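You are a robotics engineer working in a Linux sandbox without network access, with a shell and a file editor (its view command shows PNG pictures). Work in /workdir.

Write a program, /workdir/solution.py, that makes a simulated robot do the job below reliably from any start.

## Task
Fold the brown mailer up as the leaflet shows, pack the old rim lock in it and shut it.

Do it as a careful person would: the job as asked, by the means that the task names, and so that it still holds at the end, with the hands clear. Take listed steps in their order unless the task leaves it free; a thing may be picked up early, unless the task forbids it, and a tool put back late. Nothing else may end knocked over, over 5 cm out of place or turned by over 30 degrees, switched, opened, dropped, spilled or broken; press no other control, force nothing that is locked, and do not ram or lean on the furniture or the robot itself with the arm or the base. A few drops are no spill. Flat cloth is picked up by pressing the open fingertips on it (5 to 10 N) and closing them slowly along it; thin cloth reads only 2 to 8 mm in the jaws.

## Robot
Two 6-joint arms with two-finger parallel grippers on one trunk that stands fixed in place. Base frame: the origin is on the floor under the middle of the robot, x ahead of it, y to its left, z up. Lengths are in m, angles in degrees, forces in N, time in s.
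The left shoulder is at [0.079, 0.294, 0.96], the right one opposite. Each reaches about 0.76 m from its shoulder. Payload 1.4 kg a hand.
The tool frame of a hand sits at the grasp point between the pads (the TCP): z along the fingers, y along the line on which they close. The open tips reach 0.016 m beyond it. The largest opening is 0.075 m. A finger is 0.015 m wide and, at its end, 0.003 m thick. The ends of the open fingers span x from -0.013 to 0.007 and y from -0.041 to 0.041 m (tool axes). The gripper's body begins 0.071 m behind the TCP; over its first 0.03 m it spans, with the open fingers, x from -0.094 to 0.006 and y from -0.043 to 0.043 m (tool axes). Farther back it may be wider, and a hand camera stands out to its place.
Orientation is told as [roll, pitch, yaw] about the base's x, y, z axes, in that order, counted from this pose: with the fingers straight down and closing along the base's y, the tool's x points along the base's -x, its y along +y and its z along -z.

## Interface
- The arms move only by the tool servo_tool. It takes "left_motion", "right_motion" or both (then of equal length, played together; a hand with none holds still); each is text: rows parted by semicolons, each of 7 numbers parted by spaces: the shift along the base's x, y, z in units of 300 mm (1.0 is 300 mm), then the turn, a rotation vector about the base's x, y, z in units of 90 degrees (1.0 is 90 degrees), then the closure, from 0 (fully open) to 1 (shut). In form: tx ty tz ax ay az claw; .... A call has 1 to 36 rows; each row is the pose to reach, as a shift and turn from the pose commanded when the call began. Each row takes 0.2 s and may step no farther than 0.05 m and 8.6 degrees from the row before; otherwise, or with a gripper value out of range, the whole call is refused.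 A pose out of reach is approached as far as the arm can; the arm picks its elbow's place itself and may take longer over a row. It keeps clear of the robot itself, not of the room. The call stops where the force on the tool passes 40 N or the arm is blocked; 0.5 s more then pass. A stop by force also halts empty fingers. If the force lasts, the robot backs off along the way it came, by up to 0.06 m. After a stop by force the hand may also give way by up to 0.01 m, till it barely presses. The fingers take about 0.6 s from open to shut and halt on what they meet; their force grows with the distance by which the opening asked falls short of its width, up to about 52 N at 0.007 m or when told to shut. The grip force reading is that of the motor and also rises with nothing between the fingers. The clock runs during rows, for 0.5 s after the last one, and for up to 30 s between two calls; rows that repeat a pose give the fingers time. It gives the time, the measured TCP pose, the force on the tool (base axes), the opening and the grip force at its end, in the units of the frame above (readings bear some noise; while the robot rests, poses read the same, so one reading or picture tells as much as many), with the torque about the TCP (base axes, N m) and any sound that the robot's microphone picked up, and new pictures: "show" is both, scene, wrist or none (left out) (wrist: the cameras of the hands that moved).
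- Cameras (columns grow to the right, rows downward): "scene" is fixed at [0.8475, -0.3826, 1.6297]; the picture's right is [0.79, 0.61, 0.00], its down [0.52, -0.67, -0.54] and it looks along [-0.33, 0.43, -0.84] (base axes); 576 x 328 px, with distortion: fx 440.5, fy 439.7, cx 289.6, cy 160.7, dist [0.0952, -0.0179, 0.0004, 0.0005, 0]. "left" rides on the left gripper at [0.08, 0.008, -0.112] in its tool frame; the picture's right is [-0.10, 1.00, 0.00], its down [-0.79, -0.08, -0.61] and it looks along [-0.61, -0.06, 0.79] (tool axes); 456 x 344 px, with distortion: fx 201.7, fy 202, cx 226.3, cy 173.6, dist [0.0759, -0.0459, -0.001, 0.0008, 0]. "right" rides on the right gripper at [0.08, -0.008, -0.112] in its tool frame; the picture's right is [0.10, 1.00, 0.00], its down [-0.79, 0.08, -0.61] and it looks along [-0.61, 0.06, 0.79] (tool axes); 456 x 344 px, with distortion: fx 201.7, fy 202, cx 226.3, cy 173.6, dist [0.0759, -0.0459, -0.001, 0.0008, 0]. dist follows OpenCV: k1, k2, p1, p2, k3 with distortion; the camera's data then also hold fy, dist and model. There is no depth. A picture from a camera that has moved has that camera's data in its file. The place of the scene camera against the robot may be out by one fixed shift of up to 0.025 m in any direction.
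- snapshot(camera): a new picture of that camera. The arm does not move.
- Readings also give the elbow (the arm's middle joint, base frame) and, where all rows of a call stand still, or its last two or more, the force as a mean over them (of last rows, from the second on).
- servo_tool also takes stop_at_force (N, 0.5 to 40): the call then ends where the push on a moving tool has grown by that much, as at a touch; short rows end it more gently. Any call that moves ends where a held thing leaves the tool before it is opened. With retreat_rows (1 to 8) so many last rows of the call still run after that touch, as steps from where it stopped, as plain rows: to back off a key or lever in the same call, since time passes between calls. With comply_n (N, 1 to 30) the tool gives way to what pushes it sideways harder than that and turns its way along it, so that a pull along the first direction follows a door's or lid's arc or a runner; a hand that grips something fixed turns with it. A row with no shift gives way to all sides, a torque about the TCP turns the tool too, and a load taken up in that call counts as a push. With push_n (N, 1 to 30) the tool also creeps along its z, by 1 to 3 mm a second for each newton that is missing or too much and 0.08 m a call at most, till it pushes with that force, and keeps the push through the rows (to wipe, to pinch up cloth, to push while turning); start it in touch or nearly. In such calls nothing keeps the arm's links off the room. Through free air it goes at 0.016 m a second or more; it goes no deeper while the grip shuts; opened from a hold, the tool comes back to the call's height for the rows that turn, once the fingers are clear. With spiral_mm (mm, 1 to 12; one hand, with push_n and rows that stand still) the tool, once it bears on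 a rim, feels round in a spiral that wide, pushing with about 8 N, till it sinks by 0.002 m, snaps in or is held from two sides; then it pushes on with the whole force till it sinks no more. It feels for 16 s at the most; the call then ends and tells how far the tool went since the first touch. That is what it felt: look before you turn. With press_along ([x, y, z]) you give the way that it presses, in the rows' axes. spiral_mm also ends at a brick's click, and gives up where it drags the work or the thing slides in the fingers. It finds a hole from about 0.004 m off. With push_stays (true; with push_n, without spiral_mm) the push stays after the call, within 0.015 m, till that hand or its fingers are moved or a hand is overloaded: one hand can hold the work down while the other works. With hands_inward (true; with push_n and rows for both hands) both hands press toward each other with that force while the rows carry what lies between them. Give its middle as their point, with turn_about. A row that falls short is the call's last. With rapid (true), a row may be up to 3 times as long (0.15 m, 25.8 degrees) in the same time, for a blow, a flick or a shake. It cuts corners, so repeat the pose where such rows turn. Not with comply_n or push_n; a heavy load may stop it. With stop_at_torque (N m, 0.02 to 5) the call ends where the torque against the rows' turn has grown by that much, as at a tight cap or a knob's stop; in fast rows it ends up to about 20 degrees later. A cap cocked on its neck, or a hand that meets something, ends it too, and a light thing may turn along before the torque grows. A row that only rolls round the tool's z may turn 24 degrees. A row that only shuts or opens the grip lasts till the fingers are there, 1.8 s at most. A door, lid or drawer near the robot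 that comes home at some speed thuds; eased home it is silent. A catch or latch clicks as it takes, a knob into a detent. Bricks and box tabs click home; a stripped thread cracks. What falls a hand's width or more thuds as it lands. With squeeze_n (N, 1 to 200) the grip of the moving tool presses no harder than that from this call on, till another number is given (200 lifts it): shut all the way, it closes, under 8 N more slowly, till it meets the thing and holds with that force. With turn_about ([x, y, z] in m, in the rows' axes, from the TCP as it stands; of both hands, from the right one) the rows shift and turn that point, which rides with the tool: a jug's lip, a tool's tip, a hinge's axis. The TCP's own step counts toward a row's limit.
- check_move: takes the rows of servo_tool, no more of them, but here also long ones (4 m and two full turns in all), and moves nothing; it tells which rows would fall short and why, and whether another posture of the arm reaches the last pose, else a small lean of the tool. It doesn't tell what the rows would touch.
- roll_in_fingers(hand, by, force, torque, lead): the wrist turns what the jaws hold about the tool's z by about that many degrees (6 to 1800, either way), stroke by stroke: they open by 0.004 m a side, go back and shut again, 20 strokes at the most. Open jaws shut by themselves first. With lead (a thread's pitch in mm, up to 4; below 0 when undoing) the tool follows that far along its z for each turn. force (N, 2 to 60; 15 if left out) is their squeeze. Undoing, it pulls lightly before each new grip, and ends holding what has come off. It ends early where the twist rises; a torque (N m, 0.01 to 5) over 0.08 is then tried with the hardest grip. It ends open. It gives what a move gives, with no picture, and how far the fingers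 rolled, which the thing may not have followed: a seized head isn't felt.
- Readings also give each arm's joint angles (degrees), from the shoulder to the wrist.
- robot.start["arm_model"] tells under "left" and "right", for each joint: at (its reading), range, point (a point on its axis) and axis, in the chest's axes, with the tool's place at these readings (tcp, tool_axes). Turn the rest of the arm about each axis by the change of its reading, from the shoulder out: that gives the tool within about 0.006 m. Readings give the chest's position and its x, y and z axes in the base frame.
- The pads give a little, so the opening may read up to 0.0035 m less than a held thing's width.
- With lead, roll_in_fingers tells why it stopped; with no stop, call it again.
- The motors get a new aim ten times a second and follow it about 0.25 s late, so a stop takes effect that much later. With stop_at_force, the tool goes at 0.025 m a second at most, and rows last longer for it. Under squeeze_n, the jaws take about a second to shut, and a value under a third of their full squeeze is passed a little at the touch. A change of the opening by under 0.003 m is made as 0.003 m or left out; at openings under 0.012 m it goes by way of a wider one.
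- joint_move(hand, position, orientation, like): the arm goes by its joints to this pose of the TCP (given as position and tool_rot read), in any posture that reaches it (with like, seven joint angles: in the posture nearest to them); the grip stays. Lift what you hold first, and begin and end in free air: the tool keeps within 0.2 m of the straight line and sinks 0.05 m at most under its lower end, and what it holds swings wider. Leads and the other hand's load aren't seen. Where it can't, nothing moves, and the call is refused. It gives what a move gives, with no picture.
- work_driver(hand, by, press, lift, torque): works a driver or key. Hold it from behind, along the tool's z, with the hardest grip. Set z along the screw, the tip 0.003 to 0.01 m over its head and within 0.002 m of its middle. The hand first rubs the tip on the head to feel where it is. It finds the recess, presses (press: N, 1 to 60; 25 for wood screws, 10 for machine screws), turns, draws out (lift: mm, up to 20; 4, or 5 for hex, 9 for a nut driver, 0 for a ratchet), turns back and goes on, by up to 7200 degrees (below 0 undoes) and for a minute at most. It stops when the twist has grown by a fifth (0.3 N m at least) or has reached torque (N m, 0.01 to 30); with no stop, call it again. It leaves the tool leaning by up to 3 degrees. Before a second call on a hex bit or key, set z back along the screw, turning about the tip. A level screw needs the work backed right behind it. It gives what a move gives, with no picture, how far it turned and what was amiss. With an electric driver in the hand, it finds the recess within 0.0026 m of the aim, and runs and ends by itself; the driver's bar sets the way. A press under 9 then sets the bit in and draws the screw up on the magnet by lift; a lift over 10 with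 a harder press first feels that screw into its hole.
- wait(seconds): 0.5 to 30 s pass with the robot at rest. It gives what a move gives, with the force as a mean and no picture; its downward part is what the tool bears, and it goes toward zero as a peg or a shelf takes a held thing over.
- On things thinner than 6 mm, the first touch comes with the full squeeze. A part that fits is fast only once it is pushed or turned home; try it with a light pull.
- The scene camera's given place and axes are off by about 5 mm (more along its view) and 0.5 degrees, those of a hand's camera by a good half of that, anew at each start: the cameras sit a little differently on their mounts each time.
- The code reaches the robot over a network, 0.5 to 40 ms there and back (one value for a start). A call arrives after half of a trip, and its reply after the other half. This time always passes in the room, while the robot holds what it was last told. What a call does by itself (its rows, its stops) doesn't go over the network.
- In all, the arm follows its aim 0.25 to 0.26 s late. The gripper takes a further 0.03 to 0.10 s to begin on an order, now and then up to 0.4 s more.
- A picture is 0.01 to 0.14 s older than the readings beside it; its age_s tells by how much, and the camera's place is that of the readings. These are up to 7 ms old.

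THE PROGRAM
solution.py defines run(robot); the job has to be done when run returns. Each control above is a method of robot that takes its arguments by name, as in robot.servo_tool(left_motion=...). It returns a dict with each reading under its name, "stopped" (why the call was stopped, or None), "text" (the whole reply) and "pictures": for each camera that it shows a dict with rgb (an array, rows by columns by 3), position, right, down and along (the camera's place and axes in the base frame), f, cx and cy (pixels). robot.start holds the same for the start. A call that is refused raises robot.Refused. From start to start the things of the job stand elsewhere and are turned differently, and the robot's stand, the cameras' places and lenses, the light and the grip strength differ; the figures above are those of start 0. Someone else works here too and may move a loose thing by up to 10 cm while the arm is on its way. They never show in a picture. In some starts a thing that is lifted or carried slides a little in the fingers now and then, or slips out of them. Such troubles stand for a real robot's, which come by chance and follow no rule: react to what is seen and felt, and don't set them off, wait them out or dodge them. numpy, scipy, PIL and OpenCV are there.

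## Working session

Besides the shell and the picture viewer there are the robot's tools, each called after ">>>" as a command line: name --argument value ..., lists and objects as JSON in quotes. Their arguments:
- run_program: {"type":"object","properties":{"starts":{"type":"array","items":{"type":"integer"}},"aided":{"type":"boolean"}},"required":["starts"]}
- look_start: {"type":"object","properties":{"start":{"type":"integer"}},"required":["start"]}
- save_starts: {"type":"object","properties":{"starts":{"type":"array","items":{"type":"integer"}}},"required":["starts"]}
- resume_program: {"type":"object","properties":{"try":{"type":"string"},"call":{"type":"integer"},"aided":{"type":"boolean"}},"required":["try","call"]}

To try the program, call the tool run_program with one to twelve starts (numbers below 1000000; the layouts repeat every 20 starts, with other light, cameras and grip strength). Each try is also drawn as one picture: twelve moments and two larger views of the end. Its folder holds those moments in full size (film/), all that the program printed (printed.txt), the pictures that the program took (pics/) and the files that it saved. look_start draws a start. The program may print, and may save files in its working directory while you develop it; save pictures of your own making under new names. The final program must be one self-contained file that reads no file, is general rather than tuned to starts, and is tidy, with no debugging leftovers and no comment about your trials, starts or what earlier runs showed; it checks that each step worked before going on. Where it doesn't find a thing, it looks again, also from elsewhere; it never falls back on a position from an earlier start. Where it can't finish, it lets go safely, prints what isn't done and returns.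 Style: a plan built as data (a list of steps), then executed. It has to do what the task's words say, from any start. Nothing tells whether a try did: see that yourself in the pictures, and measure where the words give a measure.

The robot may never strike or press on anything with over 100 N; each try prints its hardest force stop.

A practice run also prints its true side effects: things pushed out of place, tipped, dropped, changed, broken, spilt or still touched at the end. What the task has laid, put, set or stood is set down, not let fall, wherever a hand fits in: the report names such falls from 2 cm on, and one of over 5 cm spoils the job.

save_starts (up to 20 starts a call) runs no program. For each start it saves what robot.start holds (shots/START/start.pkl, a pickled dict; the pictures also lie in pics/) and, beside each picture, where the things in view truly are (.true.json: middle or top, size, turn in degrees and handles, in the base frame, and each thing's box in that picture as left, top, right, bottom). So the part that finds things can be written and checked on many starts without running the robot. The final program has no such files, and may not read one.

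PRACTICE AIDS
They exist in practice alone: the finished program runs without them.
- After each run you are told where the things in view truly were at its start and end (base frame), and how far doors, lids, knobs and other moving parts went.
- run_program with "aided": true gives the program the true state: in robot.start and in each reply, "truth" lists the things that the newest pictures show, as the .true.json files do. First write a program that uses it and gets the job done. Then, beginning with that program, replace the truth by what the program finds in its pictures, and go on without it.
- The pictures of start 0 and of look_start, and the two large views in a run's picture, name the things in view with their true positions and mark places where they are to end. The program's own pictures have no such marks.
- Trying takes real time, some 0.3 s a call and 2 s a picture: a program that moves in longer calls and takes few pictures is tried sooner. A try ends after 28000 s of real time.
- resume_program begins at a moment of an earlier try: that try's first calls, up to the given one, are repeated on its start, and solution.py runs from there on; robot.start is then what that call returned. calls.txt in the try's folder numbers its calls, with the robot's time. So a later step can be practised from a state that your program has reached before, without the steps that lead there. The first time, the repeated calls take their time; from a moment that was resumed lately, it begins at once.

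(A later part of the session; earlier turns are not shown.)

```bash
cd /workdir; ls; wc -l src/*.py; cat b.sh; cat src/core.py src/rig.py
```

```text
__pycache__
avg.npy
b.sh
cal3.pkl
dev
feas.py
film.py
geo.py
k.py
k2.py
k3.py
kall.sh
kin.py
layouts.pkl
lib.py
mk.sh
mock.py
old
pics
poses.pkl
runs
shots
show.py
solution.py
src
start0
t1.py
t10.py
t2.py
t3.py
t4.py
t5.py
t6.py
t7.py
t8.py
t9.py
u1.py
util.py
v
  114 src/card.py
  259 src/core.py
  101 src/dbg.py
  258 src/eye.py
  450 src/job.py
  217 src/moves.py
  213 src/plan.py
  114 src/rig.py
 1726 total
#!/bin/bash
# b.sh final | b.sh UPTO [state]
cd /workdir; cat src/core.py src/rig.py src/card.py src/eye.py src/plan.py src/moves.py src/job.py > solution.py
if [ "$1" != final ]; then cat src/dbg.py >> solution.py; echo "UPTO=${1:-9}; LIMIT=${LIMIT:-1500}; STATES=[$([ -n "$2" ] && echo "'$(ls -d /workdir/runs/$2*)/m$3.pkl'")]" >> solution.py; fi
python -m py_compile solution.py
import collections
import contextlib
import itertools
import math
import re

import cv2
import numpy as np
from scipy.spatial import cKDTree
from scipy.spatial.transform import Rotation

SIDE = {'left': 1, 'right': -1}
OTHER = {'left': 'right', 'right': 'left'}
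TABLE = 0.740
OPEN = 75.0
DOWN = np.diag([-1.0, 1.0, -1.0])


def cs(degrees):
    return np.cos(np.radians(degrees)), np.sin(np.radians(degrees))


def spin(axis, degrees):
    """Rotation matrices about the x (0), y (1) or z (2) axis."""
    c, s = cs(np.asarray(degrees, float))
    m = np.zeros(c.shape + (3, 3))
    i, j = (axis + 1) % 3, (axis + 2) % 3
    m[..., axis, axis] = 1
    m[..., i, i] = m[..., j, j] = c
    m[..., j, i], m[..., i, j] = s, -s
    return m


def turn(vector):
    return Rotation.from_rotvec(np.radians(vector)).as_matrix()


def turn_of(matrix):
    return Rotation.from_matrix(matrix).as_rotvec(degrees=True)


def apply(matrix, vector):
    return (matrix @ np.asarray(vector, float)[..., None])[..., 0]


def unit(vector):
    vector = np.asarray(vector, float)
    return vector / max(np.linalg.norm(vector), 1e-9)


def wrap(degrees):
    return (degrees + 180) % 360 - 180


def hand(camera, lean=0.0, toward=0.0):
    """Tool axes: the camera faces azimuth `camera`, then the fingers lean to point `toward`."""
    c, s = cs(toward)
    return turn(np.array([s, -c, 0]) * lean) @ spin(2, camera - 180) @ DOWN


def blade(toward, lean, flip, sway=0.0):
    """Tool axes with the flat of the fingers facing azimuth `toward` and leaning to point that way.

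    The camera is to the left (flip 1) or right (-1); `sway` leans the hand toward its camera's side."""
    c, s = cs(toward)
    return turn(np.array([s, -c, 0]) * lean) @ hand(toward + 90 * flip, sway, toward - 90 * flip)


# ---------------------------------------------------------------- the arms

UPPER, FORE, WRIST, BEND = 0.2639, 0.2523, 0.074, 13.77
WRIST_AT = np.array([-0.0442, 0, -0.1662])
TIP = np.array([0.0005, 0, 0.0155])
LIMITS = np.array([[-148, 173], [-88, 118], [2, 142], [-88, 88], [2, 178], [-118, 118]], float)
STIFFNESS = np.array([80, 80, 80, 10, 10, 10.0])
STICTION = np.array([0.25, 0.7, 0.43, 0.4, 0.4, 0.35])
BALLS = np.array([[0, 0, 0, .012], [-.022, 0, -.065, .04], [-.065, 0, -.08, .035], [-.05, 0, -.112, .04],
                  [-.044, 0, -.174, .035], [.085, 0, -.123, .02], [0, .04, -.075, .01], [0, -.04, -.075, .01]])
HULL = np.array([[0, 0, .005, .008], [-.01, 0, -.025, .022], [-.022, 0, -.065, .04], [-.065, 0, -.08, .035],
                 [-.05, 0, -.112, .045], [-.044, 0, -.166, .088], [.085, 0, -.123, .028], [.04, 0, -.12, .025],
                 [0, .045, -.085, .018], [0, -.045, -.085, .018]])
SOLID = HULL - [0, 0, 0, 0.04] * (HULL[:, 3:] > 0.08)


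def forward(arm, q):
    """TCP, tool axes, and a point on and the direction of each joint's axis."""
    s = SIDE[arm]
    q = np.moveaxis(np.asarray(q, float), -1, 0)
    swing = spin(2, -s * q[0])
    base = np.broadcast_to([0.06, 0.3 * s, 0.96], swing.shape[:-1])
    shoulder = base + 0.02 * swing[..., 0]
    elbow = shoulder + UPPER * (swing @ spin(1, q[1]))[..., 2]
    knuckle = elbow + FORE * (swing @ spin(1, q[1] + q[2] - BEND))[..., 2]
    pitched = swing @ spin(1, q[1] + q[2] + q[3])
    wrist = knuckle + WRIST * pitched[..., 2]
    axes = pitched @ spin(0, -s * (q[4] - 90)) @ spin(2, -s * q[5])
    across = swing[..., 1]
    return (wrist - axes @ WRIST_AT, axes, np.stack([base, shoulder, elbow, knuckle, wrist, wrist], -2),
            np.stack([-s * swing[..., 2], across, across, across, -s * pitched[..., 0], -s * axes[..., 2]], -2))


def inverse(arm, tcp, axes):
    """Joint angles, and by how much the arm is short of being stretched out."""
    s = SIDE[arm]
    w = tcp + axes @ WRIST_AT - [0.06, 0.3 * s, 0.96]
    swing = np.degrees(np.arctan2(w[..., 1], w[..., 0]))
    m = spin(2, -swing) @ axes
    pitch = np.degrees(np.arctan2(m[..., 0, 2], m[..., 2, 2])) % 360
    m = spin(1, -pitch) @ m
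    yaw = np.degrees(np.arctan2(-m[..., 1, 2], m[..., 2, 2]))
    m = spin(0, -yaw) @ m
    roll = np.degrees(np.arctan2(m[..., 1, 0], m[..., 0, 0]))
    c, n = cs(pitch)
    r, z = np.hypot(w[..., 0], w[..., 1]) - 0.02 - WRIST * n, w[..., 2] - WRIST * c
    far = np.hypot(r, z)
    e = np.arccos(np.clip((far ** 2 - UPPER ** 2 - FORE ** 2) / (2 * UPPER * FORE), -1, 1))
    q1 = np.degrees(np.arctan2(r, z) - np.arctan2(FORE * np.sin(e), UPPER + FORE * np.cos(e)))
    q2 = np.degrees(e) + BEND
    return np.stack([-s * swing, q1, q2, pitch - q1 - q2, 90 - s * yaw, -s * roll], -1), UPPER + FORE - far


def deflection(arm, q, point, force):
    """How far the soft joints must be commanded past q to push with `force` at `point`."""
    _, _, origins, axes = forward(arm, q)
    return np.degrees(apply(np.cross(axes, point[..., None, :] - origins), force) / STIFFNESS)


def give(arm, way):
    """How many mm the fingertips give for each newton, as a matrix."""
    _, _, origins, axes = forward(arm, way.joints(arm))
    levers = np.cross(axes, way.point - origins)
    return 1000 * levers.T @ (levers / STIFFNESS[:, None])


def balls(shape, tcp, axes):
    return tcp[..., None, :] + shape[:, :3] @ np.swapaxes(axes, -1, -2)


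def margin(arm, tcp, axes, point=None, force=None):
    """Room in mm before a pose meets the arm's reach, a joint's end or the robot's mounting plate."""
    q, slack = inverse(arm, tcp, axes)
    if force is not None and np.any(force):
        q = q + deflection(arm, q, point, force)
        tcp, axes = forward(arm, q)[:2]
    at = balls(BALLS, tcp, axes)
    dx, dz = at[..., 0] - 0.153, np.maximum(at[..., 2] - 0.855, 0.805 - at[..., 2])
    plate = np.hypot(np.maximum(dx, 0), np.maximum(dz, 0)) + np.minimum(np.maximum(dx, dz), 0) - BALLS[:, 3] - 0.018
    ends = np.minimum(q - LIMITS[:, 0], LIMITS[:, 1] - q).min(-1)
    return np.minimum(np.minimum(2000 * (slack - 0.003), 1000 * plate.min(-1)), 3 * (ends - 2))


def apart(one, two):
    """Room in mm between two hands, each given as (tcp, axes)."""
    a, b = balls(HULL, *one), balls(HULL, *two)
    gaps = np.linalg.norm(a[..., :, None, :] - b[..., None, :, :], axis=-1) - HULL[:, 3, None] - HULL[:, 3]
    return 1000 * gaps.min((-1, -2))


class Way:
    """A waypoint in mm: where the fingertips are, the tool's axes, the push, and the opening.

    `finger` is -1 or 1 to place one fingertip at the point, 0 to place the middle between them."""

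    def __init__(self, at, axes, push=(0, 0, 0), gap=0.0, finger=0.0, stay=0.0):
        self.at, self.axes, self.push = np.array(at, float), axes, np.array(push, float)
        self.gap, self.finger, self.stay = gap, finger, stay

    def but(self, **changes):
        return Way(**{**self.__dict__, **changes})

    def by(self, *shift):
        return self.but(at=self.at + shift)

    def slack(self):
        return self.but(push=(0, 0, 0), stay=0)

    def on(self, pose):
        """From the frame of a thing at pose (x, y, yaw) to the frame of the table."""
        m = spin(2, pose[2])
        return self.but(at=m @ self.at + [1000 * pose[0], 1000 * pose[1], 0], axes=m @ self.axes, push=m @ self.push)

    def mirror(self, x=1, y=1):
        m = np.diag([x, y, 1.0])
        return self.but(at=m @ self.at, axes=m @ self.axes @ np.diag([1.0, x * y, 1]), push=m @ self.push,
                        finger=self.finger * x * y)

    def about(self, centre, vector):
        m = turn(vector)
        return self.but(at=m @ (self.at - centre) + centre, axes=m @ self.axes)

    def toward(self, other, t):
        def mix(name):
            return getattr(self, name) * (1 - t) + getattr(other, name) * t
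        axes = turn(turn_of(other.axes @ self.axes.T) * t) @ self.axes
        return Way(mix('at'), axes, mix('push'), mix('gap'), mix('finger'))

    def holding(self, tcp, axes):
        """The same waypoint with the tool at this pose."""
        point = tcp + axes @ (TIP + [0, self.finger * self.gap / 2000, 0])
        return self.but(at=(point - [0, 0, TABLE]) * 1000, axes=axes)

    def joints(self, arm):
        return inverse(arm, self.tcp, self.axes)[0]

    @property
    def point(self):
        return self.at / 1000 + [0, 0, TABLE]

    @property
    def tcp(self):
        return self.point - self.axes @ (TIP + [0, self.finger * self.gap / 2000, 0])


class Block:
    """A box on the table that the hands and the mailer keep away from. Its front may rise at a slope."""

    def __init__(self, pose, length, width, height, slope=90):
        self.pose, self.half, self.slope = np.array(pose, float), np.array([length / 2, width / 2, height]), cs(slope)

    def distance(self, points):
        local = (points - [*self.pose[:2], TABLE]) @ spin(2, self.pose[2])
        beyond, (c, s) = np.abs(local) - self.half, self.slope
        beyond[..., 1] = np.maximum(beyond[..., 1], local[..., 2] * c - (local[..., 1] + self.half[1]) * s)
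        return np.linalg.norm(np.maximum(beyond, 0), axis=-1) + np.minimum(beyond.max(-1), 0)


def placed(points, poses):
    """Points (n, 3) in metres, seen from each of the poses (x, y, yaw)."""
    poses = np.atleast_2d(poses)
    return np.asarray(points) @ np.swapaxes(spin(2, poses[:, 2]), -1, -2) + (poses * [1, 1, 0])[:, None]


def room(arm, ways, poses, blocks=()):
    """The least margin along the ways, for each pose (x, y, yaw) of the frame they are given in."""
    poses = np.atleast_2d(poses)
    tcp, point = (placed([getattr(way, name) for way in ways], poses) for name in ('tcp', 'point'))
    axes = spin(2, poses[:, 2])[:, None] @ np.array([way.axes for way in ways])
    least = margin(arm, tcp, axes, point, placed([way.push for way in ways], poses * [0, 0, 1]))
    for block in blocks:
        least = np.minimum(least, 1000 * (block.distance(balls(SOLID, tcp, axes)) - SOLID[:, 3]).min(-1))
    return least.min(-1)


def stack(ways):
    return np.array([way.tcp for way in ways]), np.array([way.axes for way in ways])


def limbs(arm, tcp, axes):
    """Balls along the arm, from the hand to the shoulder."""
    joints = forward(arm, inverse(arm, tcp, axes)[0])[2]
    along = [joints[..., k, :] * (1 - t) + joints[..., k - 1, :] * t for k in (3, 2) for t in (0, 0.25, 0.5, 0.75)]
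    return np.concatenate([balls(HULL, tcp, axes), np.stack(along, -2)], -2)


def arms_apart(left, right):
    """Room in mm between the whole arms, each given as (tcp, axes) in the base frame."""
    radii = np.append(HULL[:, 3], [0.055] * 8)
    gaps = np.linalg.norm(limbs('left', *left)[..., None, :] - limbs('right', *right)[..., None, :, :], axis=-1)
    return 1000 * (gaps - radii[:, None] - radii).min((-1, -2))


class Trouble(Exception):
    """Something did not go as planned."""


class Arms:
    """Moves the hands along waypoints, making up for the joints' offsets, friction and softness."""

    def __init__(self, robot):
        self.robot, self.last, self.clicks, self.adrift = robot, robot.start, 0, set()
        self.offset = {arm: np.zeros(6) for arm in SIDE}
        self.heading = {arm: np.zeros(6) for arm in SIDE}
        self.command = {arm: self.reading(arm) for arm in SIDE}
        self.aim = {arm: self.where(arm, Way((0, 0, 0), DOWN, gap=OPEN)) for arm in SIDE}

    def reading(self, arm):
        axes = Rotation.from_euler('xyz', self.last[arm + '_tool_rot'], degrees=True).as_matrix() @ DOWN
        return np.array(self.last[arm + '_position'], float), axes

    def pose(self, arm):
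        return forward(arm, inverse(arm, *self.reading(arm))[0] + self.offset[arm])[:2]

    def where(self, arm, like=None):
        like = like or self.aim[arm]
        return like.slack().holding(*self.pose(arm))

    def width(self, arm):
        return 1000 * self.last[arm + '_width']

    def go(self, paths, step=30.0, swing=7.0, dwell=0, laden=False, **options):
        """Both hands run through their waypoints together, at most `step` mm and `swing` degrees a row."""
        paths = {arm: [self.aim[arm]] + ([ways] if isinstance(ways, Way) else list(ways))
                 for arm, ways in paths.items()}
        rows = {arm: [] for arm in paths}
        for k in range(max(map(len, paths.values())) - 1):
            legs = {arm: (ways[min(k, len(ways) - 1)], ways[min(k + 1, len(ways) - 1)]) for arm, ways in paths.items()}
            count = max(math.ceil(max(1000 * np.linalg.norm(b.tcp - a.tcp) / step,
                                      np.linalg.norm(turn_of(b.axes @ a.axes.T)) / swing, 0.2)
                                  + np.linalg.norm(b.push - a.push) / 4 - 0.1) for a, b in legs.values())
            pause = round(5 * max(ways[k + 1].stay for ways in paths.values() if k + 1 < len(ways)))
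            for arm, (a, b) in legs.items():
                rows[arm] += [a.toward(b, (i + 1) / count) for i in range(count)] + [a.toward(b, 1)] * pause
        orders = self.split({arm: self.orders(arm, ways + ways[-1:] * dwell) for arm, ways in rows.items()})
        self.aim.update({arm: ways[-1] for arm, ways in rows.items()})
        while any(orders.values()):
            done = self.send({arm: some[:36] for arm, some in orders.items()}, laden, options)
            orders = self.split({arm: some[done:] for arm, some in orders.items()})

    def track(self, arm, ways, most=6.0, within=2.5, **options):
        """Brings the fingertips to each waypoint in turn, pushing up to `most` newtons harder to get there."""
        extra = np.zeros(3)
        for way in ways:
            extra = extra / 2
            for _ in range(4):
                self.go({arm: way.but(push=way.push + extra)}, **options)
                miss = way.at - self.where(arm).at
                if np.linalg.norm(miss) < within:
                    break
                extra = extra + 0.8 * np.linalg.solve(give(arm, way) + np.eye(3), miss)
                extra *= min(1, most / np.linalg.norm(extra))
            if np.linalg.norm(miss) > 10:
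                return False
        return True

    def settle(self, arm):
        """In free air: tells the arm its pose outright, if a call was cut short since it was last told."""
        if arm in self.adrift:
            tcp, axes = self.command[arm]
            rot = Rotation.from_matrix(axes @ DOWN).as_euler('xyz', degrees=True)
            like = np.insert(inverse(arm, tcp, axes)[0], 2, 0)
            with contextlib.suppress(self.robot.Refused):
                self.last = self.robot.joint_move(hand=arm, position=list(tcp), orientation=list(rot), like=list(like))
                self.adrift.remove(arm)

    def orders(self, arm, ways):
        before, orders = self.aim[arm].joints(arm), []
        for way in ways:
            q = way.joints(arm)
            self.heading[arm] = np.clip(self.heading[arm] + (q - before) / 0.2, -1, 1)
            before = q
            q = q - self.offset[arm] + STICTION * self.heading[arm] + deflection(arm, q, way.point, way.push)
            orders.append((*forward(arm, q)[:2], float(np.clip(1 - way.gap / OPEN, 0, 1))))
        return orders

    def split(self, orders):
        """Divides the rows that step farther than a row may."""
        done = {arm: [(*self.command[arm], None)] for arm in orders}
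        for row in zip(*orders.values()):
            legs = [(done[arm][-1], order) for arm, order in zip(orders, row)]
            count = 1 + int(max(max(np.linalg.norm(b[0] - a[0]) / 0.049, np.linalg.norm(turn_of(b[1] @ a[1].T)) / 8.4)
                                for a, b in legs))
            for arm, (a, b) in zip(orders, legs):
                done[arm] += [(a[0] + (b[0] - a[0]) * t, turn(turn_of(b[1] @ a[1].T) * t) @ a[1], b[2])
                              for t in np.arange(1, count + 1) / count]
        return {arm: some[1:] for arm, some in done.items()}

    def send(self, orders, laden, options):
        """Plays the rows, and tells how many of them are done with."""
        motions = {}
        for arm, some in orders.items():
            tcp, axes = self.command[arm]
            rows = [(*(p - tcp) / 0.3, *turn_of(m @ axes.T) / 90, claw) for p, m, claw in some]
            motions[arm + '_motion'] = ';'.join(' '.join('%.6f' % x for x in row) for row in rows)
        self.last = self.robot.servo_tool(**motions, **options)
        stop, text = self.last['stopped'], self.last['text']
        self.clicks += 'heard: click' in text
        self.command.update({arm: self.reading(arm) if stop else some[-1][:2] for arm, some in orders.items()})
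        self.adrift |= {arm for arm in orders if stop or arm + ' hand out of reach' in text}
        if any(float(short) > 0.015 for short in re.findall(r'short by ([\d.]+) m', text)):
            raise Trouble('a pose was out of reach')
        if stop and (laden or 'left the tool' not in stop):
            raise Trouble(stop)
        return max(int(re.search(r'row (\d+)', stop)[1]) - 1, 1) if stop else 36
```

```bash
cd /workdir; cat src/card.py src/plan.py
```

```text
# ---------------------------------------------------------------- the things, in mm: u along the mailer, v toward its lid

CARD = 2.9
FRONT, BACK, END = -49.5, 49.5, 88.2
HALVES = {'left': -1, 'right': 1}


def both(*half):
    return list(half) + [(-u, v) for u, v in half[::-1]]


def blank():
    """Each panel's parent, a point on its crease, the crease's direction, and its outline when flat."""
    panels = {
        'base': (None, (0, BACK), (-1, 0), both((END, FRONT), (END, BACK))),
        'front': ('base', (0, FRONT), (-1, 0), both((85, FRONT), (85, -97), (10, -97), (7, -90), (2, -87))),
        'back': ('base', (0, BACK), (1, 0), both((85, BACK), (85, 97.6))),
        'lid': ('back', (0, 97.6), (1, 0), both((77, 97.6), (77, 193.1))),
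        'tuck': ('lid', (0, 193.1), (1, 0), both((73, 193.1), (73, 216), (70, 226), (63, 233), (53, 236))),
    }
    ear = [(85, 52.5), (127, 52.5), (131, 56), (131, 80), (106, 95), (85, 96.5)]
    for half, s in HALVES.items():
        for name, parent, u, corners in (
                ('front ear', 'front', 85, [(u, -v) for u, v in ear]),
                ('back ear', 'back', 85, ear),
                ('outer', 'base', END, [(END, -50.5), (136.4, -50.5), (136.4, 50.5), (END, 50.5)]),
                ('top', half + ' outer', 136.4, [(136.4, -47), (143, -47), (143, 47), (136.4, 47)]),
                ('inner', half + ' top', 143, [(143, -46.5), (190, -44.5), (190, -9), (193, -8), (193, 8), (190, 9),
                                               (190, 44.5), (143, 46.5)]),
                ('wing', 'lid', 77, [(77, 100), (86, 101.5), (96, 110), (106, 124), (116, 142), (116, 173), (77, 187)])):
            panels[f'{half} {name}'] = (parent, (s * u, 0), (0, -s), [(s * a, b) for a, b in corners])
    return panels


LOCK_SIZE, LEAFLET_SIZE = (0.105, 0.056, 0.02), (0.43, 0.2, 0.27, 65)
LOCK = {'bottom': (None, (0, 0), (1, 0), both((52, -28), (52, 28))),
        'side': ('bottom', (0, 28), (1, 0), both((52, 28), (52, 46))),
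        'top': ('side', (0, 46), (1, 0), both((52, 46), (52, 102)))}
LEAFLET = {'face': (None, (0, -96), (1, 0), both((210, -96), (210, 201)))}


def rim(corners, step):
    """For points along an outline: the point, and 1 mm from it along the outline, outward and off the panel."""
    corners = np.column_stack([corners, np.zeros(len(corners))])
    sense, points = np.sign(cv2.contourArea(corners[:, :2].astype(np.float32), oriented=True)), []
    for a, b in zip(corners, np.roll(corners, -1, 0)):
        count, along = round(math.dist(a, b) / step), unit(b - a)
        points += [a + (b - a) * (k + 0.5) / count + [(0, 0, 0), along, sense * np.cross(along, (0, 0, 1)), (0, 0, 1)]
                   for k in range(count)]
    return np.array(points)


def spread(corners, step):
    """Points over a panel and along its outline, about `step` apart."""
    corners = np.array(corners, np.float32)
    ranges = [np.arange(low + step / 2, high, step) for low, high in zip(corners.min(0), corners.max(0))]
    points = [p for p in itertools.product(*ranges) if cv2.pointPolygonTest(corners, p, False) > 0]
    for a, b in zip(corners, np.roll(corners, -1, 0)):
        points += list(np.linspace(a, b, 1 + int(math.dist(a, b) / step), endpoint=False))
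    return np.column_stack([points, np.zeros(len(points))])


class Thing:
    """Flat panels joined by creases. Its state is x and y in mm, the yaw, and the angle of each crease."""

    def __init__(self, panels, **angles):
        self.panels, self.slot = panels, {name: k + 3 for k, name in enumerate(panels)}
        self.state = np.array([0, 0, 0] + [angles.get(name, 0) for name in panels], float)
        self.rims, self.dots, self.faces = ([make(panel[3], step) for panel in panels.values()]
                                            for make, step in ((rim, 8), (spread, 30), (spread, 999)))

    def __getitem__(self, name):
        return self.state[self.slot[name]]

    def __setitem__(self, name, angle):
        self.state[self.slot[name]] = angle

    def bend(self, angles):
        for name, angle in angles.items():
            self[name] = angle

    @property
    def pose(self):
        return self.state[:3] / (1000, 1000, 1)

    @pose.setter
    def pose(self, pose):
        self.state[:3] = np.multiply(pose, (1000, 1000, 1))

    def parts(self, points, state):
        """Points given panel by panel on the flat, as they lie in the base frame in this state."""
        turns = turn([np.multiply((*panel[2], 0), angle) for panel, angle in zip(self.panels.values(), state[3:])])
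        frames, parts = {None: (spin(2, state[2]), np.array([*state[:2], 1000 * TABLE + CARD / 2]))}, []
        for (name, (parent, point, _, _)), own, some in zip(self.panels.items(), turns, points):
            (m, shift), point = frames[parent], np.array([*point, 0.0])
            m, shift = frames[name] = m @ own, shift + m @ (point - own @ point)
            parts.append((some @ m.T + shift) / 1000)
        return parts

    def shown(self):
        return self.parts(self.faces, self.state)

    def cloud(self):
        return np.concatenate(self.parts(self.dots, self.state))

    def own_cloud(self):
        return np.concatenate(self.parts(self.dots, np.r_[0, 0, 0, self.state[3:]]))

    def pairs(self, inset, every=1):
        """Points just inside and just outside of each edge, in the thing's own frame."""
        points = np.concatenate(self.parts(self.rims, np.r_[0, 0, 0, self.state[3:]]))[::every]
        return points[:, :1] + (points[:, 2:3] - points[:, :1]) * [[-inset], [inset]]


# ---------------------------------------------------------------- planning

AMPLE, ENOUGH = 25.0, 8.0
STEPS = (0.025, 0.025, 15.0)
NEIGHBOURS = [(1, 0, 0), (-1, 0, 0), (0, 1, 0), (0, -1, 0), (0, 0, 1), (0, 0, -1)]
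LENS, SIGHT = np.array([0.08, 0, -0.112]), np.array([-0.34, 0, 0.94])
GAZES = np.array([hand(camera, lean, toward) for camera in range(0, 360, 30) for lean in (0, 15, 30, 45)
                  for toward in range(0, 360 if lean else 1, 30)])


def footprint(*half):
    """Points on the table within an outline, of which one half is given in mm."""
    return spread(both(*half), 50) / 1000 + (0, 0, TABLE)


BASE = footprint((88, -49), (88, 49))
WHOLE = footprint((110, -97), (193, -45), (193, 45), (131, 80), (116, 173), (73, 236))
WALLED = footprint((131, -65), (193, -45), (193, 45), (131, 80))
TRAY = footprint((92, -55), (105, 90))


class Option:
    """One way for a hand to do its part: waypoints in the frame of a thing, and how much less it is liked.

    A hand that holds the mailer `keeps` some creases at these angles."""

    def __init__(self, ways, cost=0.0, **keeps):
        self.ways, self.cost, self.keeps = ways, cost, keeps
        picks = np.unique(np.linspace(0, len(ways) - 1, 9).round().astype(int))
        self.keys, self.below = [ways[k] for k in picks], [way for way in ways if way.at[2] < 0]

    def mirror(self, x=1, y=1):
        return Option([way.mirror(x, y) for way in self.ways], self.cost)


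def smoothed(route):
    """The poses of a route with its corners rounded."""
    route = np.array(route)
    route[:, 2] = np.unwrap(route[:, 2], period=360)
    for _ in range(3):
        route[1:-1] = (route[:-2] + 2 * route[1:-1] + route[2:]) / 4
    return route


def off_line(points, a, b):
    """How far points lie from the line of sight from a to b."""
    along = np.clip(((points - a) * (b - a)).sum(-1, keepdims=True) / ((b - a) ** 2).sum(-1, keepdims=True), 0, 1)
    return np.linalg.norm(points - a - along * (b - a), axis=-1)


class Planner:
    """Finds where the mailer must lie, and which hand does what, for a step to be within reach."""

    def __init__(self, edge, blocks):
        self.edge, self.blocks = edge, blocks

    def inside(self, points):
        """How far points lie from the table's edge, in mm."""
        return 1000 * (points[..., :2] @ self.edge[:2] - self.edge[2])

    def toll(self, poses, shape):
        """How much it is disliked that the mailer lies near other things, under the robot or over the table's edge."""
        points, over = placed(shape, poses), -self.inside(placed(BASE, poses)).min(-1)
        gaps = [1000 * block.distance(points).min(-1) for block in self.blocks] + [1000 * points[..., 0].min(-1) - 100]
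        toll = np.maximum(15 - np.array(gaps), 0).sum(0) / 2 + np.maximum(over + 5, 0) / 10
        return toll + np.maximum(over - 40, 0) + np.maximum(45 - self.inside(points.mean(1)), 0)

    def grid(self, pose):
        """Poses all over the reachable table, with `pose` among them, and its index."""
        lines = [at + step * np.arange(math.ceil((low - at) / step), math.ceil((high - at) / step))
                 for at, step, low, high in zip(pose, STEPS, np.minimum(pose, (0.22, -0.25, pose[2] - 180)),
                                                np.maximum(pose + 1e-6, (0.6, 0.46, pose[2] + 179)))]
        index = tuple(np.abs(line - at).argmin() for line, at in zip(lines, pose))
        return np.stack(np.meshgrid(*lines, indexing='ij'), -1), index

    def trips(self, pose, shape, grasps, most=180):
        """The poses that the mailer can be slid to, what that costs, and a function that gives a trip's first leg."""
        grid, start = self.grid(pose)
        poses = grid.reshape(-1, 3)
        tolls = self.toll(poses, shape)
        near = np.flatnonzero((tolls < 10 + tolls.reshape(grid.shape[:3])[start]) & (np.abs(poses[:, 2] - pose[2]) <= most))
        toll = np.full((2 * len(grasps), len(poses)), np.inf, np.float32)
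        margins = np.concatenate([self.holds(arm, grasps, poses[near]) for arm in SIDE])
        toll[:, near] = np.where(margins > 0, 0.5 + np.maximum(15 - margins, 0) / 5 + tolls[near] / 2, np.inf)
        toll = toll.reshape(-1, *grid.shape[:3])
        change = np.array([6 + grasp.cost for grasp in grasps] * 2, np.float32)[:, None, None, None]
        change = np.where(np.isfinite(toll), change, np.inf)
        cost, loose = np.full_like(toll, np.inf), np.full(grid.shape[:3], np.inf, np.float32)
        loose[start] = 0
        for _ in range(80):
            wide = np.pad(cost, ((0, 0), (1, 1), (1, 1), (0, 0)), constant_values=np.inf)
            before = np.minimum.reduce([wide[:, 2:, 1:-1], wide[:, :-2, 1:-1], wide[:, 1:-1, 2:], wide[:, 1:-1, :-2],
                                        np.roll(cost, 1, 3), np.roll(cost, -1, 3), loose + change])
            if np.array_equal(cost, before + toll):
                break
            cost = before + toll
            loose = np.minimum(loose, cost.min(0))

        def first_leg(index, goal):
            at = np.unravel_index(index, loose.shape)
            while True:
                k, route = cost[(slice(None), *at)].argmin(), [goal]
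                while True:
                    steps = [(at[0] + i, at[1] + j, (at[2] + n) % loose.shape[2]) for i, j, n in NEIGHBOURS
                             if 0 <= at[0] + i < loose.shape[0] and 0 <= at[1] + j < loose.shape[1]]
                    step = min(steps, key=lambda entry: cost[k][entry])
                    if loose[at] + change[k][at] <= cost[k][step]:
                        break
                    at = step
                    route.insert(0, grid[at])
                if at == start:
                    return list(SIDE)[k // len(grasps)], grasps[k % len(grasps)], route[1:] or route
                goal = grid[at]

        return poses, cost.min(0).ravel(), first_leg

    def margins(self, arm, options, poses):
        near = np.hypot(poses[:, 0] - 0.06, poses[:, 1] - 0.3 * SIDE[arm]) < 0.8
        margins = np.full((len(options), len(poses)), -99.0)
        if near.any():
            margins[:, near] = [np.minimum(room(arm, option.keys + option.below, poses[near], self.blocks),
                                           self.off_edge(option.below, poses[near])) for option in options]
        return margins

    def off_edge(self, ways, poses):
        """Room in mm between the table's edge and fingers that reach below the table top."""
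        if not ways:
            return np.inf
        at = placed(balls(SOLID[:2], *stack(ways)).reshape(-1, 3), poses)
        out = -self.inside(at)
        return (np.hypot(np.maximum(out, 0), 1000 * np.maximum(at[..., 2] - TABLE, 0)) - np.tile((15, 20), len(ways))).min(-1)

    def holds(self, arm, options, poses):
        """Like `margins`, but fingers that press down must also be over the table."""
        ends = [option.ways[-1] for option in options]
        over = self.inside(placed([way.point for way in ends], poses)).T
        return np.minimum(self.margins(arm, options, poses), over - [[way.gap / 2 if way.push[2] else -99] for way in ends])

    def rank(self, work, hold, poses):
        """For each pose the best (score, margin, working arm, its option, the other arm's option if it holds)."""
        best = np.full((len(poses), 5), -999.0)
        clear = np.array([[apart(stack(a.keys), stack(b.ways[-1:])).min() + 10 for b in hold] or [AMPLE] for a in work])
        cost = np.add.outer([a.cost for a in work], [b.cost for b in hold] or [0])
        for side, arm in enumerate(SIDE):
            one = self.margins(arm, work, poses)
            two = self.holds(OTHER[arm], hold, poses) if hold else [AMPLE]
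            for i, j in itertools.product(range(len(work)), range(len(two))):
                least = np.minimum(np.minimum(one[i], two[j]), min(clear[i, j], AMPLE))
                some = np.flatnonzero((least - cost[i, j] > best[:, 0]) & (least > -5))
                least = least[some]
                if hold and len(some):
                    ends = [(placed(tcp, poses[some]), spin(2, poses[some, 2])[:, None] @ axes)
                            for tcp, axes in (stack(work[i].keys[::2]), stack(hold[j].ways[-1:]))]
                    least = np.minimum(least, arms_apart(*ends[::SIDE[arm]]).min(-1) + 10)
                rows = np.column_stack([least - cost[i, j], least, np.tile([side, i, j], (len(some), 1))])
                better = rows[:, 0] > best[some, 0]
                best[some[better]] = rows[better]
        return best

    def rank_transfer(self, takes, source, puts, poses, card):
        """Like `rank`, for one hand that takes a thing at `source` and puts it down, held alike, in the mailer."""
        best = np.full((len(poses), 5), -999.0)
        for (side, arm), (j, take) in itertools.product(enumerate(SIDE), enumerate(takes)):
            reach = min(room(arm, take.ways, source, self.blocks)[0], AMPLE)
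            if reach > -5:
                at = balls(SOLID, *stack([way.on(source) for way in take.ways[::2]])).reshape(-1, 3)
                gaps = np.array([np.linalg.norm(card - centre, axis=-1).min(-1) for centre in at]).T
                clear = np.minimum(1000 * (gaps - np.tile(np.maximum(SOLID[:, 3], 0.055), 2)).min(-1), reach)
                for i in (j, j ^ 1):
                    least = np.minimum(room(arm, puts[i].ways, poses, self.blocks), clear)
                    rows = np.column_stack([least - take.cost, least, np.tile([side, i, j], (len(poses), 1))])
                    best = np.where(rows[:, :1] > best[:, :1], rows, best)
        return best

    def clearance(self, arm, q, other, card):
        """Room in mm round an arm with joint angles q, given the other hand's pose and points on the mailer."""
        tcp, axes = forward(arm, q)[:2]
        at = balls(SOLID, tcp, axes)
        gaps = [block.distance(at) for block in self.blocks]
        gaps += [np.where(self.inside(at) > -60, at[..., 2] - TABLE, 1), card.query(at, distance_upper_bound=0.2)[0]]
        return np.minimum.reduce([1000 * (np.min(gaps, 0) - SOLID[:, 3]).min(-1), margin(arm, tcp, axes) + 25,
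                                  arms_apart(*((tcp, axes), other)[::SIDE[arm]]) + 10])

    def route(self, arm, a, b, other, card):
        """Joint angles along a free way from a to b, and the least room on it."""
        card, random, t = cKDTree(card), np.random.default_rng(0), np.linspace(0, 1, 25)[:, None]
        shapes = np.stack([3 * t * (1 - t) ** 2, 3 * t * t * (1 - t)])
        allowance = np.maximum(35 - self.clearance(arm, np.array([a, b]), other, card), 0) * np.hstack([1 - t, t]) ** 6
        bends, best = np.zeros((1, 2, 1, 6)), (-np.inf,)
        for scatter in (30, 30, 20, 12, 6, 0):
            paths = a + (b - a) * t + (bends * shapes).sum(1)
            least = np.minimum(self.clearance(arm, paths, other, card) + allowance.sum(1), 30).min(-1)
            score = least - np.abs(np.diff(paths, axis=1)).sum((1, 2)) / 40
            k = score.argmax()
            best = max(best, (score[k], least[k], paths[k], bends[k]), key=lambda entry: entry[0])
            if best[1] >= 30 and not best[3].any():
                break
            bends = best[3] + random.normal(0, scatter, (120, 2, 1, 6))
        return best[2], best[1]

    def perches(self, arm, target, others, card, scene):
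        """Joint angles with which the hand's camera sees a point, and how well each keeps out of the way."""
        axes, far = np.repeat(GAZES, 3, 0), np.tile([[0.31], [0.38], [0.45]], (len(GAZES), 1))
        tcp = target - far * (axes @ SIGHT) - axes @ LENS
        some = (margin(arm, tcp, axes) > 12) & ((axes @ SIGHT)[:, 2] < -0.55)
        tcp, axes, card = tcp[some], axes[some], cKDTree(card)
        q = inverse(arm, tcp, axes)[0]
        least = np.min([self.clearance(arm, q, other, card) for other in zip(*others)], 0)
        sight = off_line(limbs(OTHER[arm], others[0][0], others[1][0]), (tcp + axes @ LENS)[:, None], target).min(-1)
        shade = off_line(limbs(arm, tcp, axes), scene, target).min(-1)
        return q, 3 * np.minimum(least - 35, 0) + 200 * (np.minimum(sight, 0.15) + np.minimum(shade, 0.17))
```

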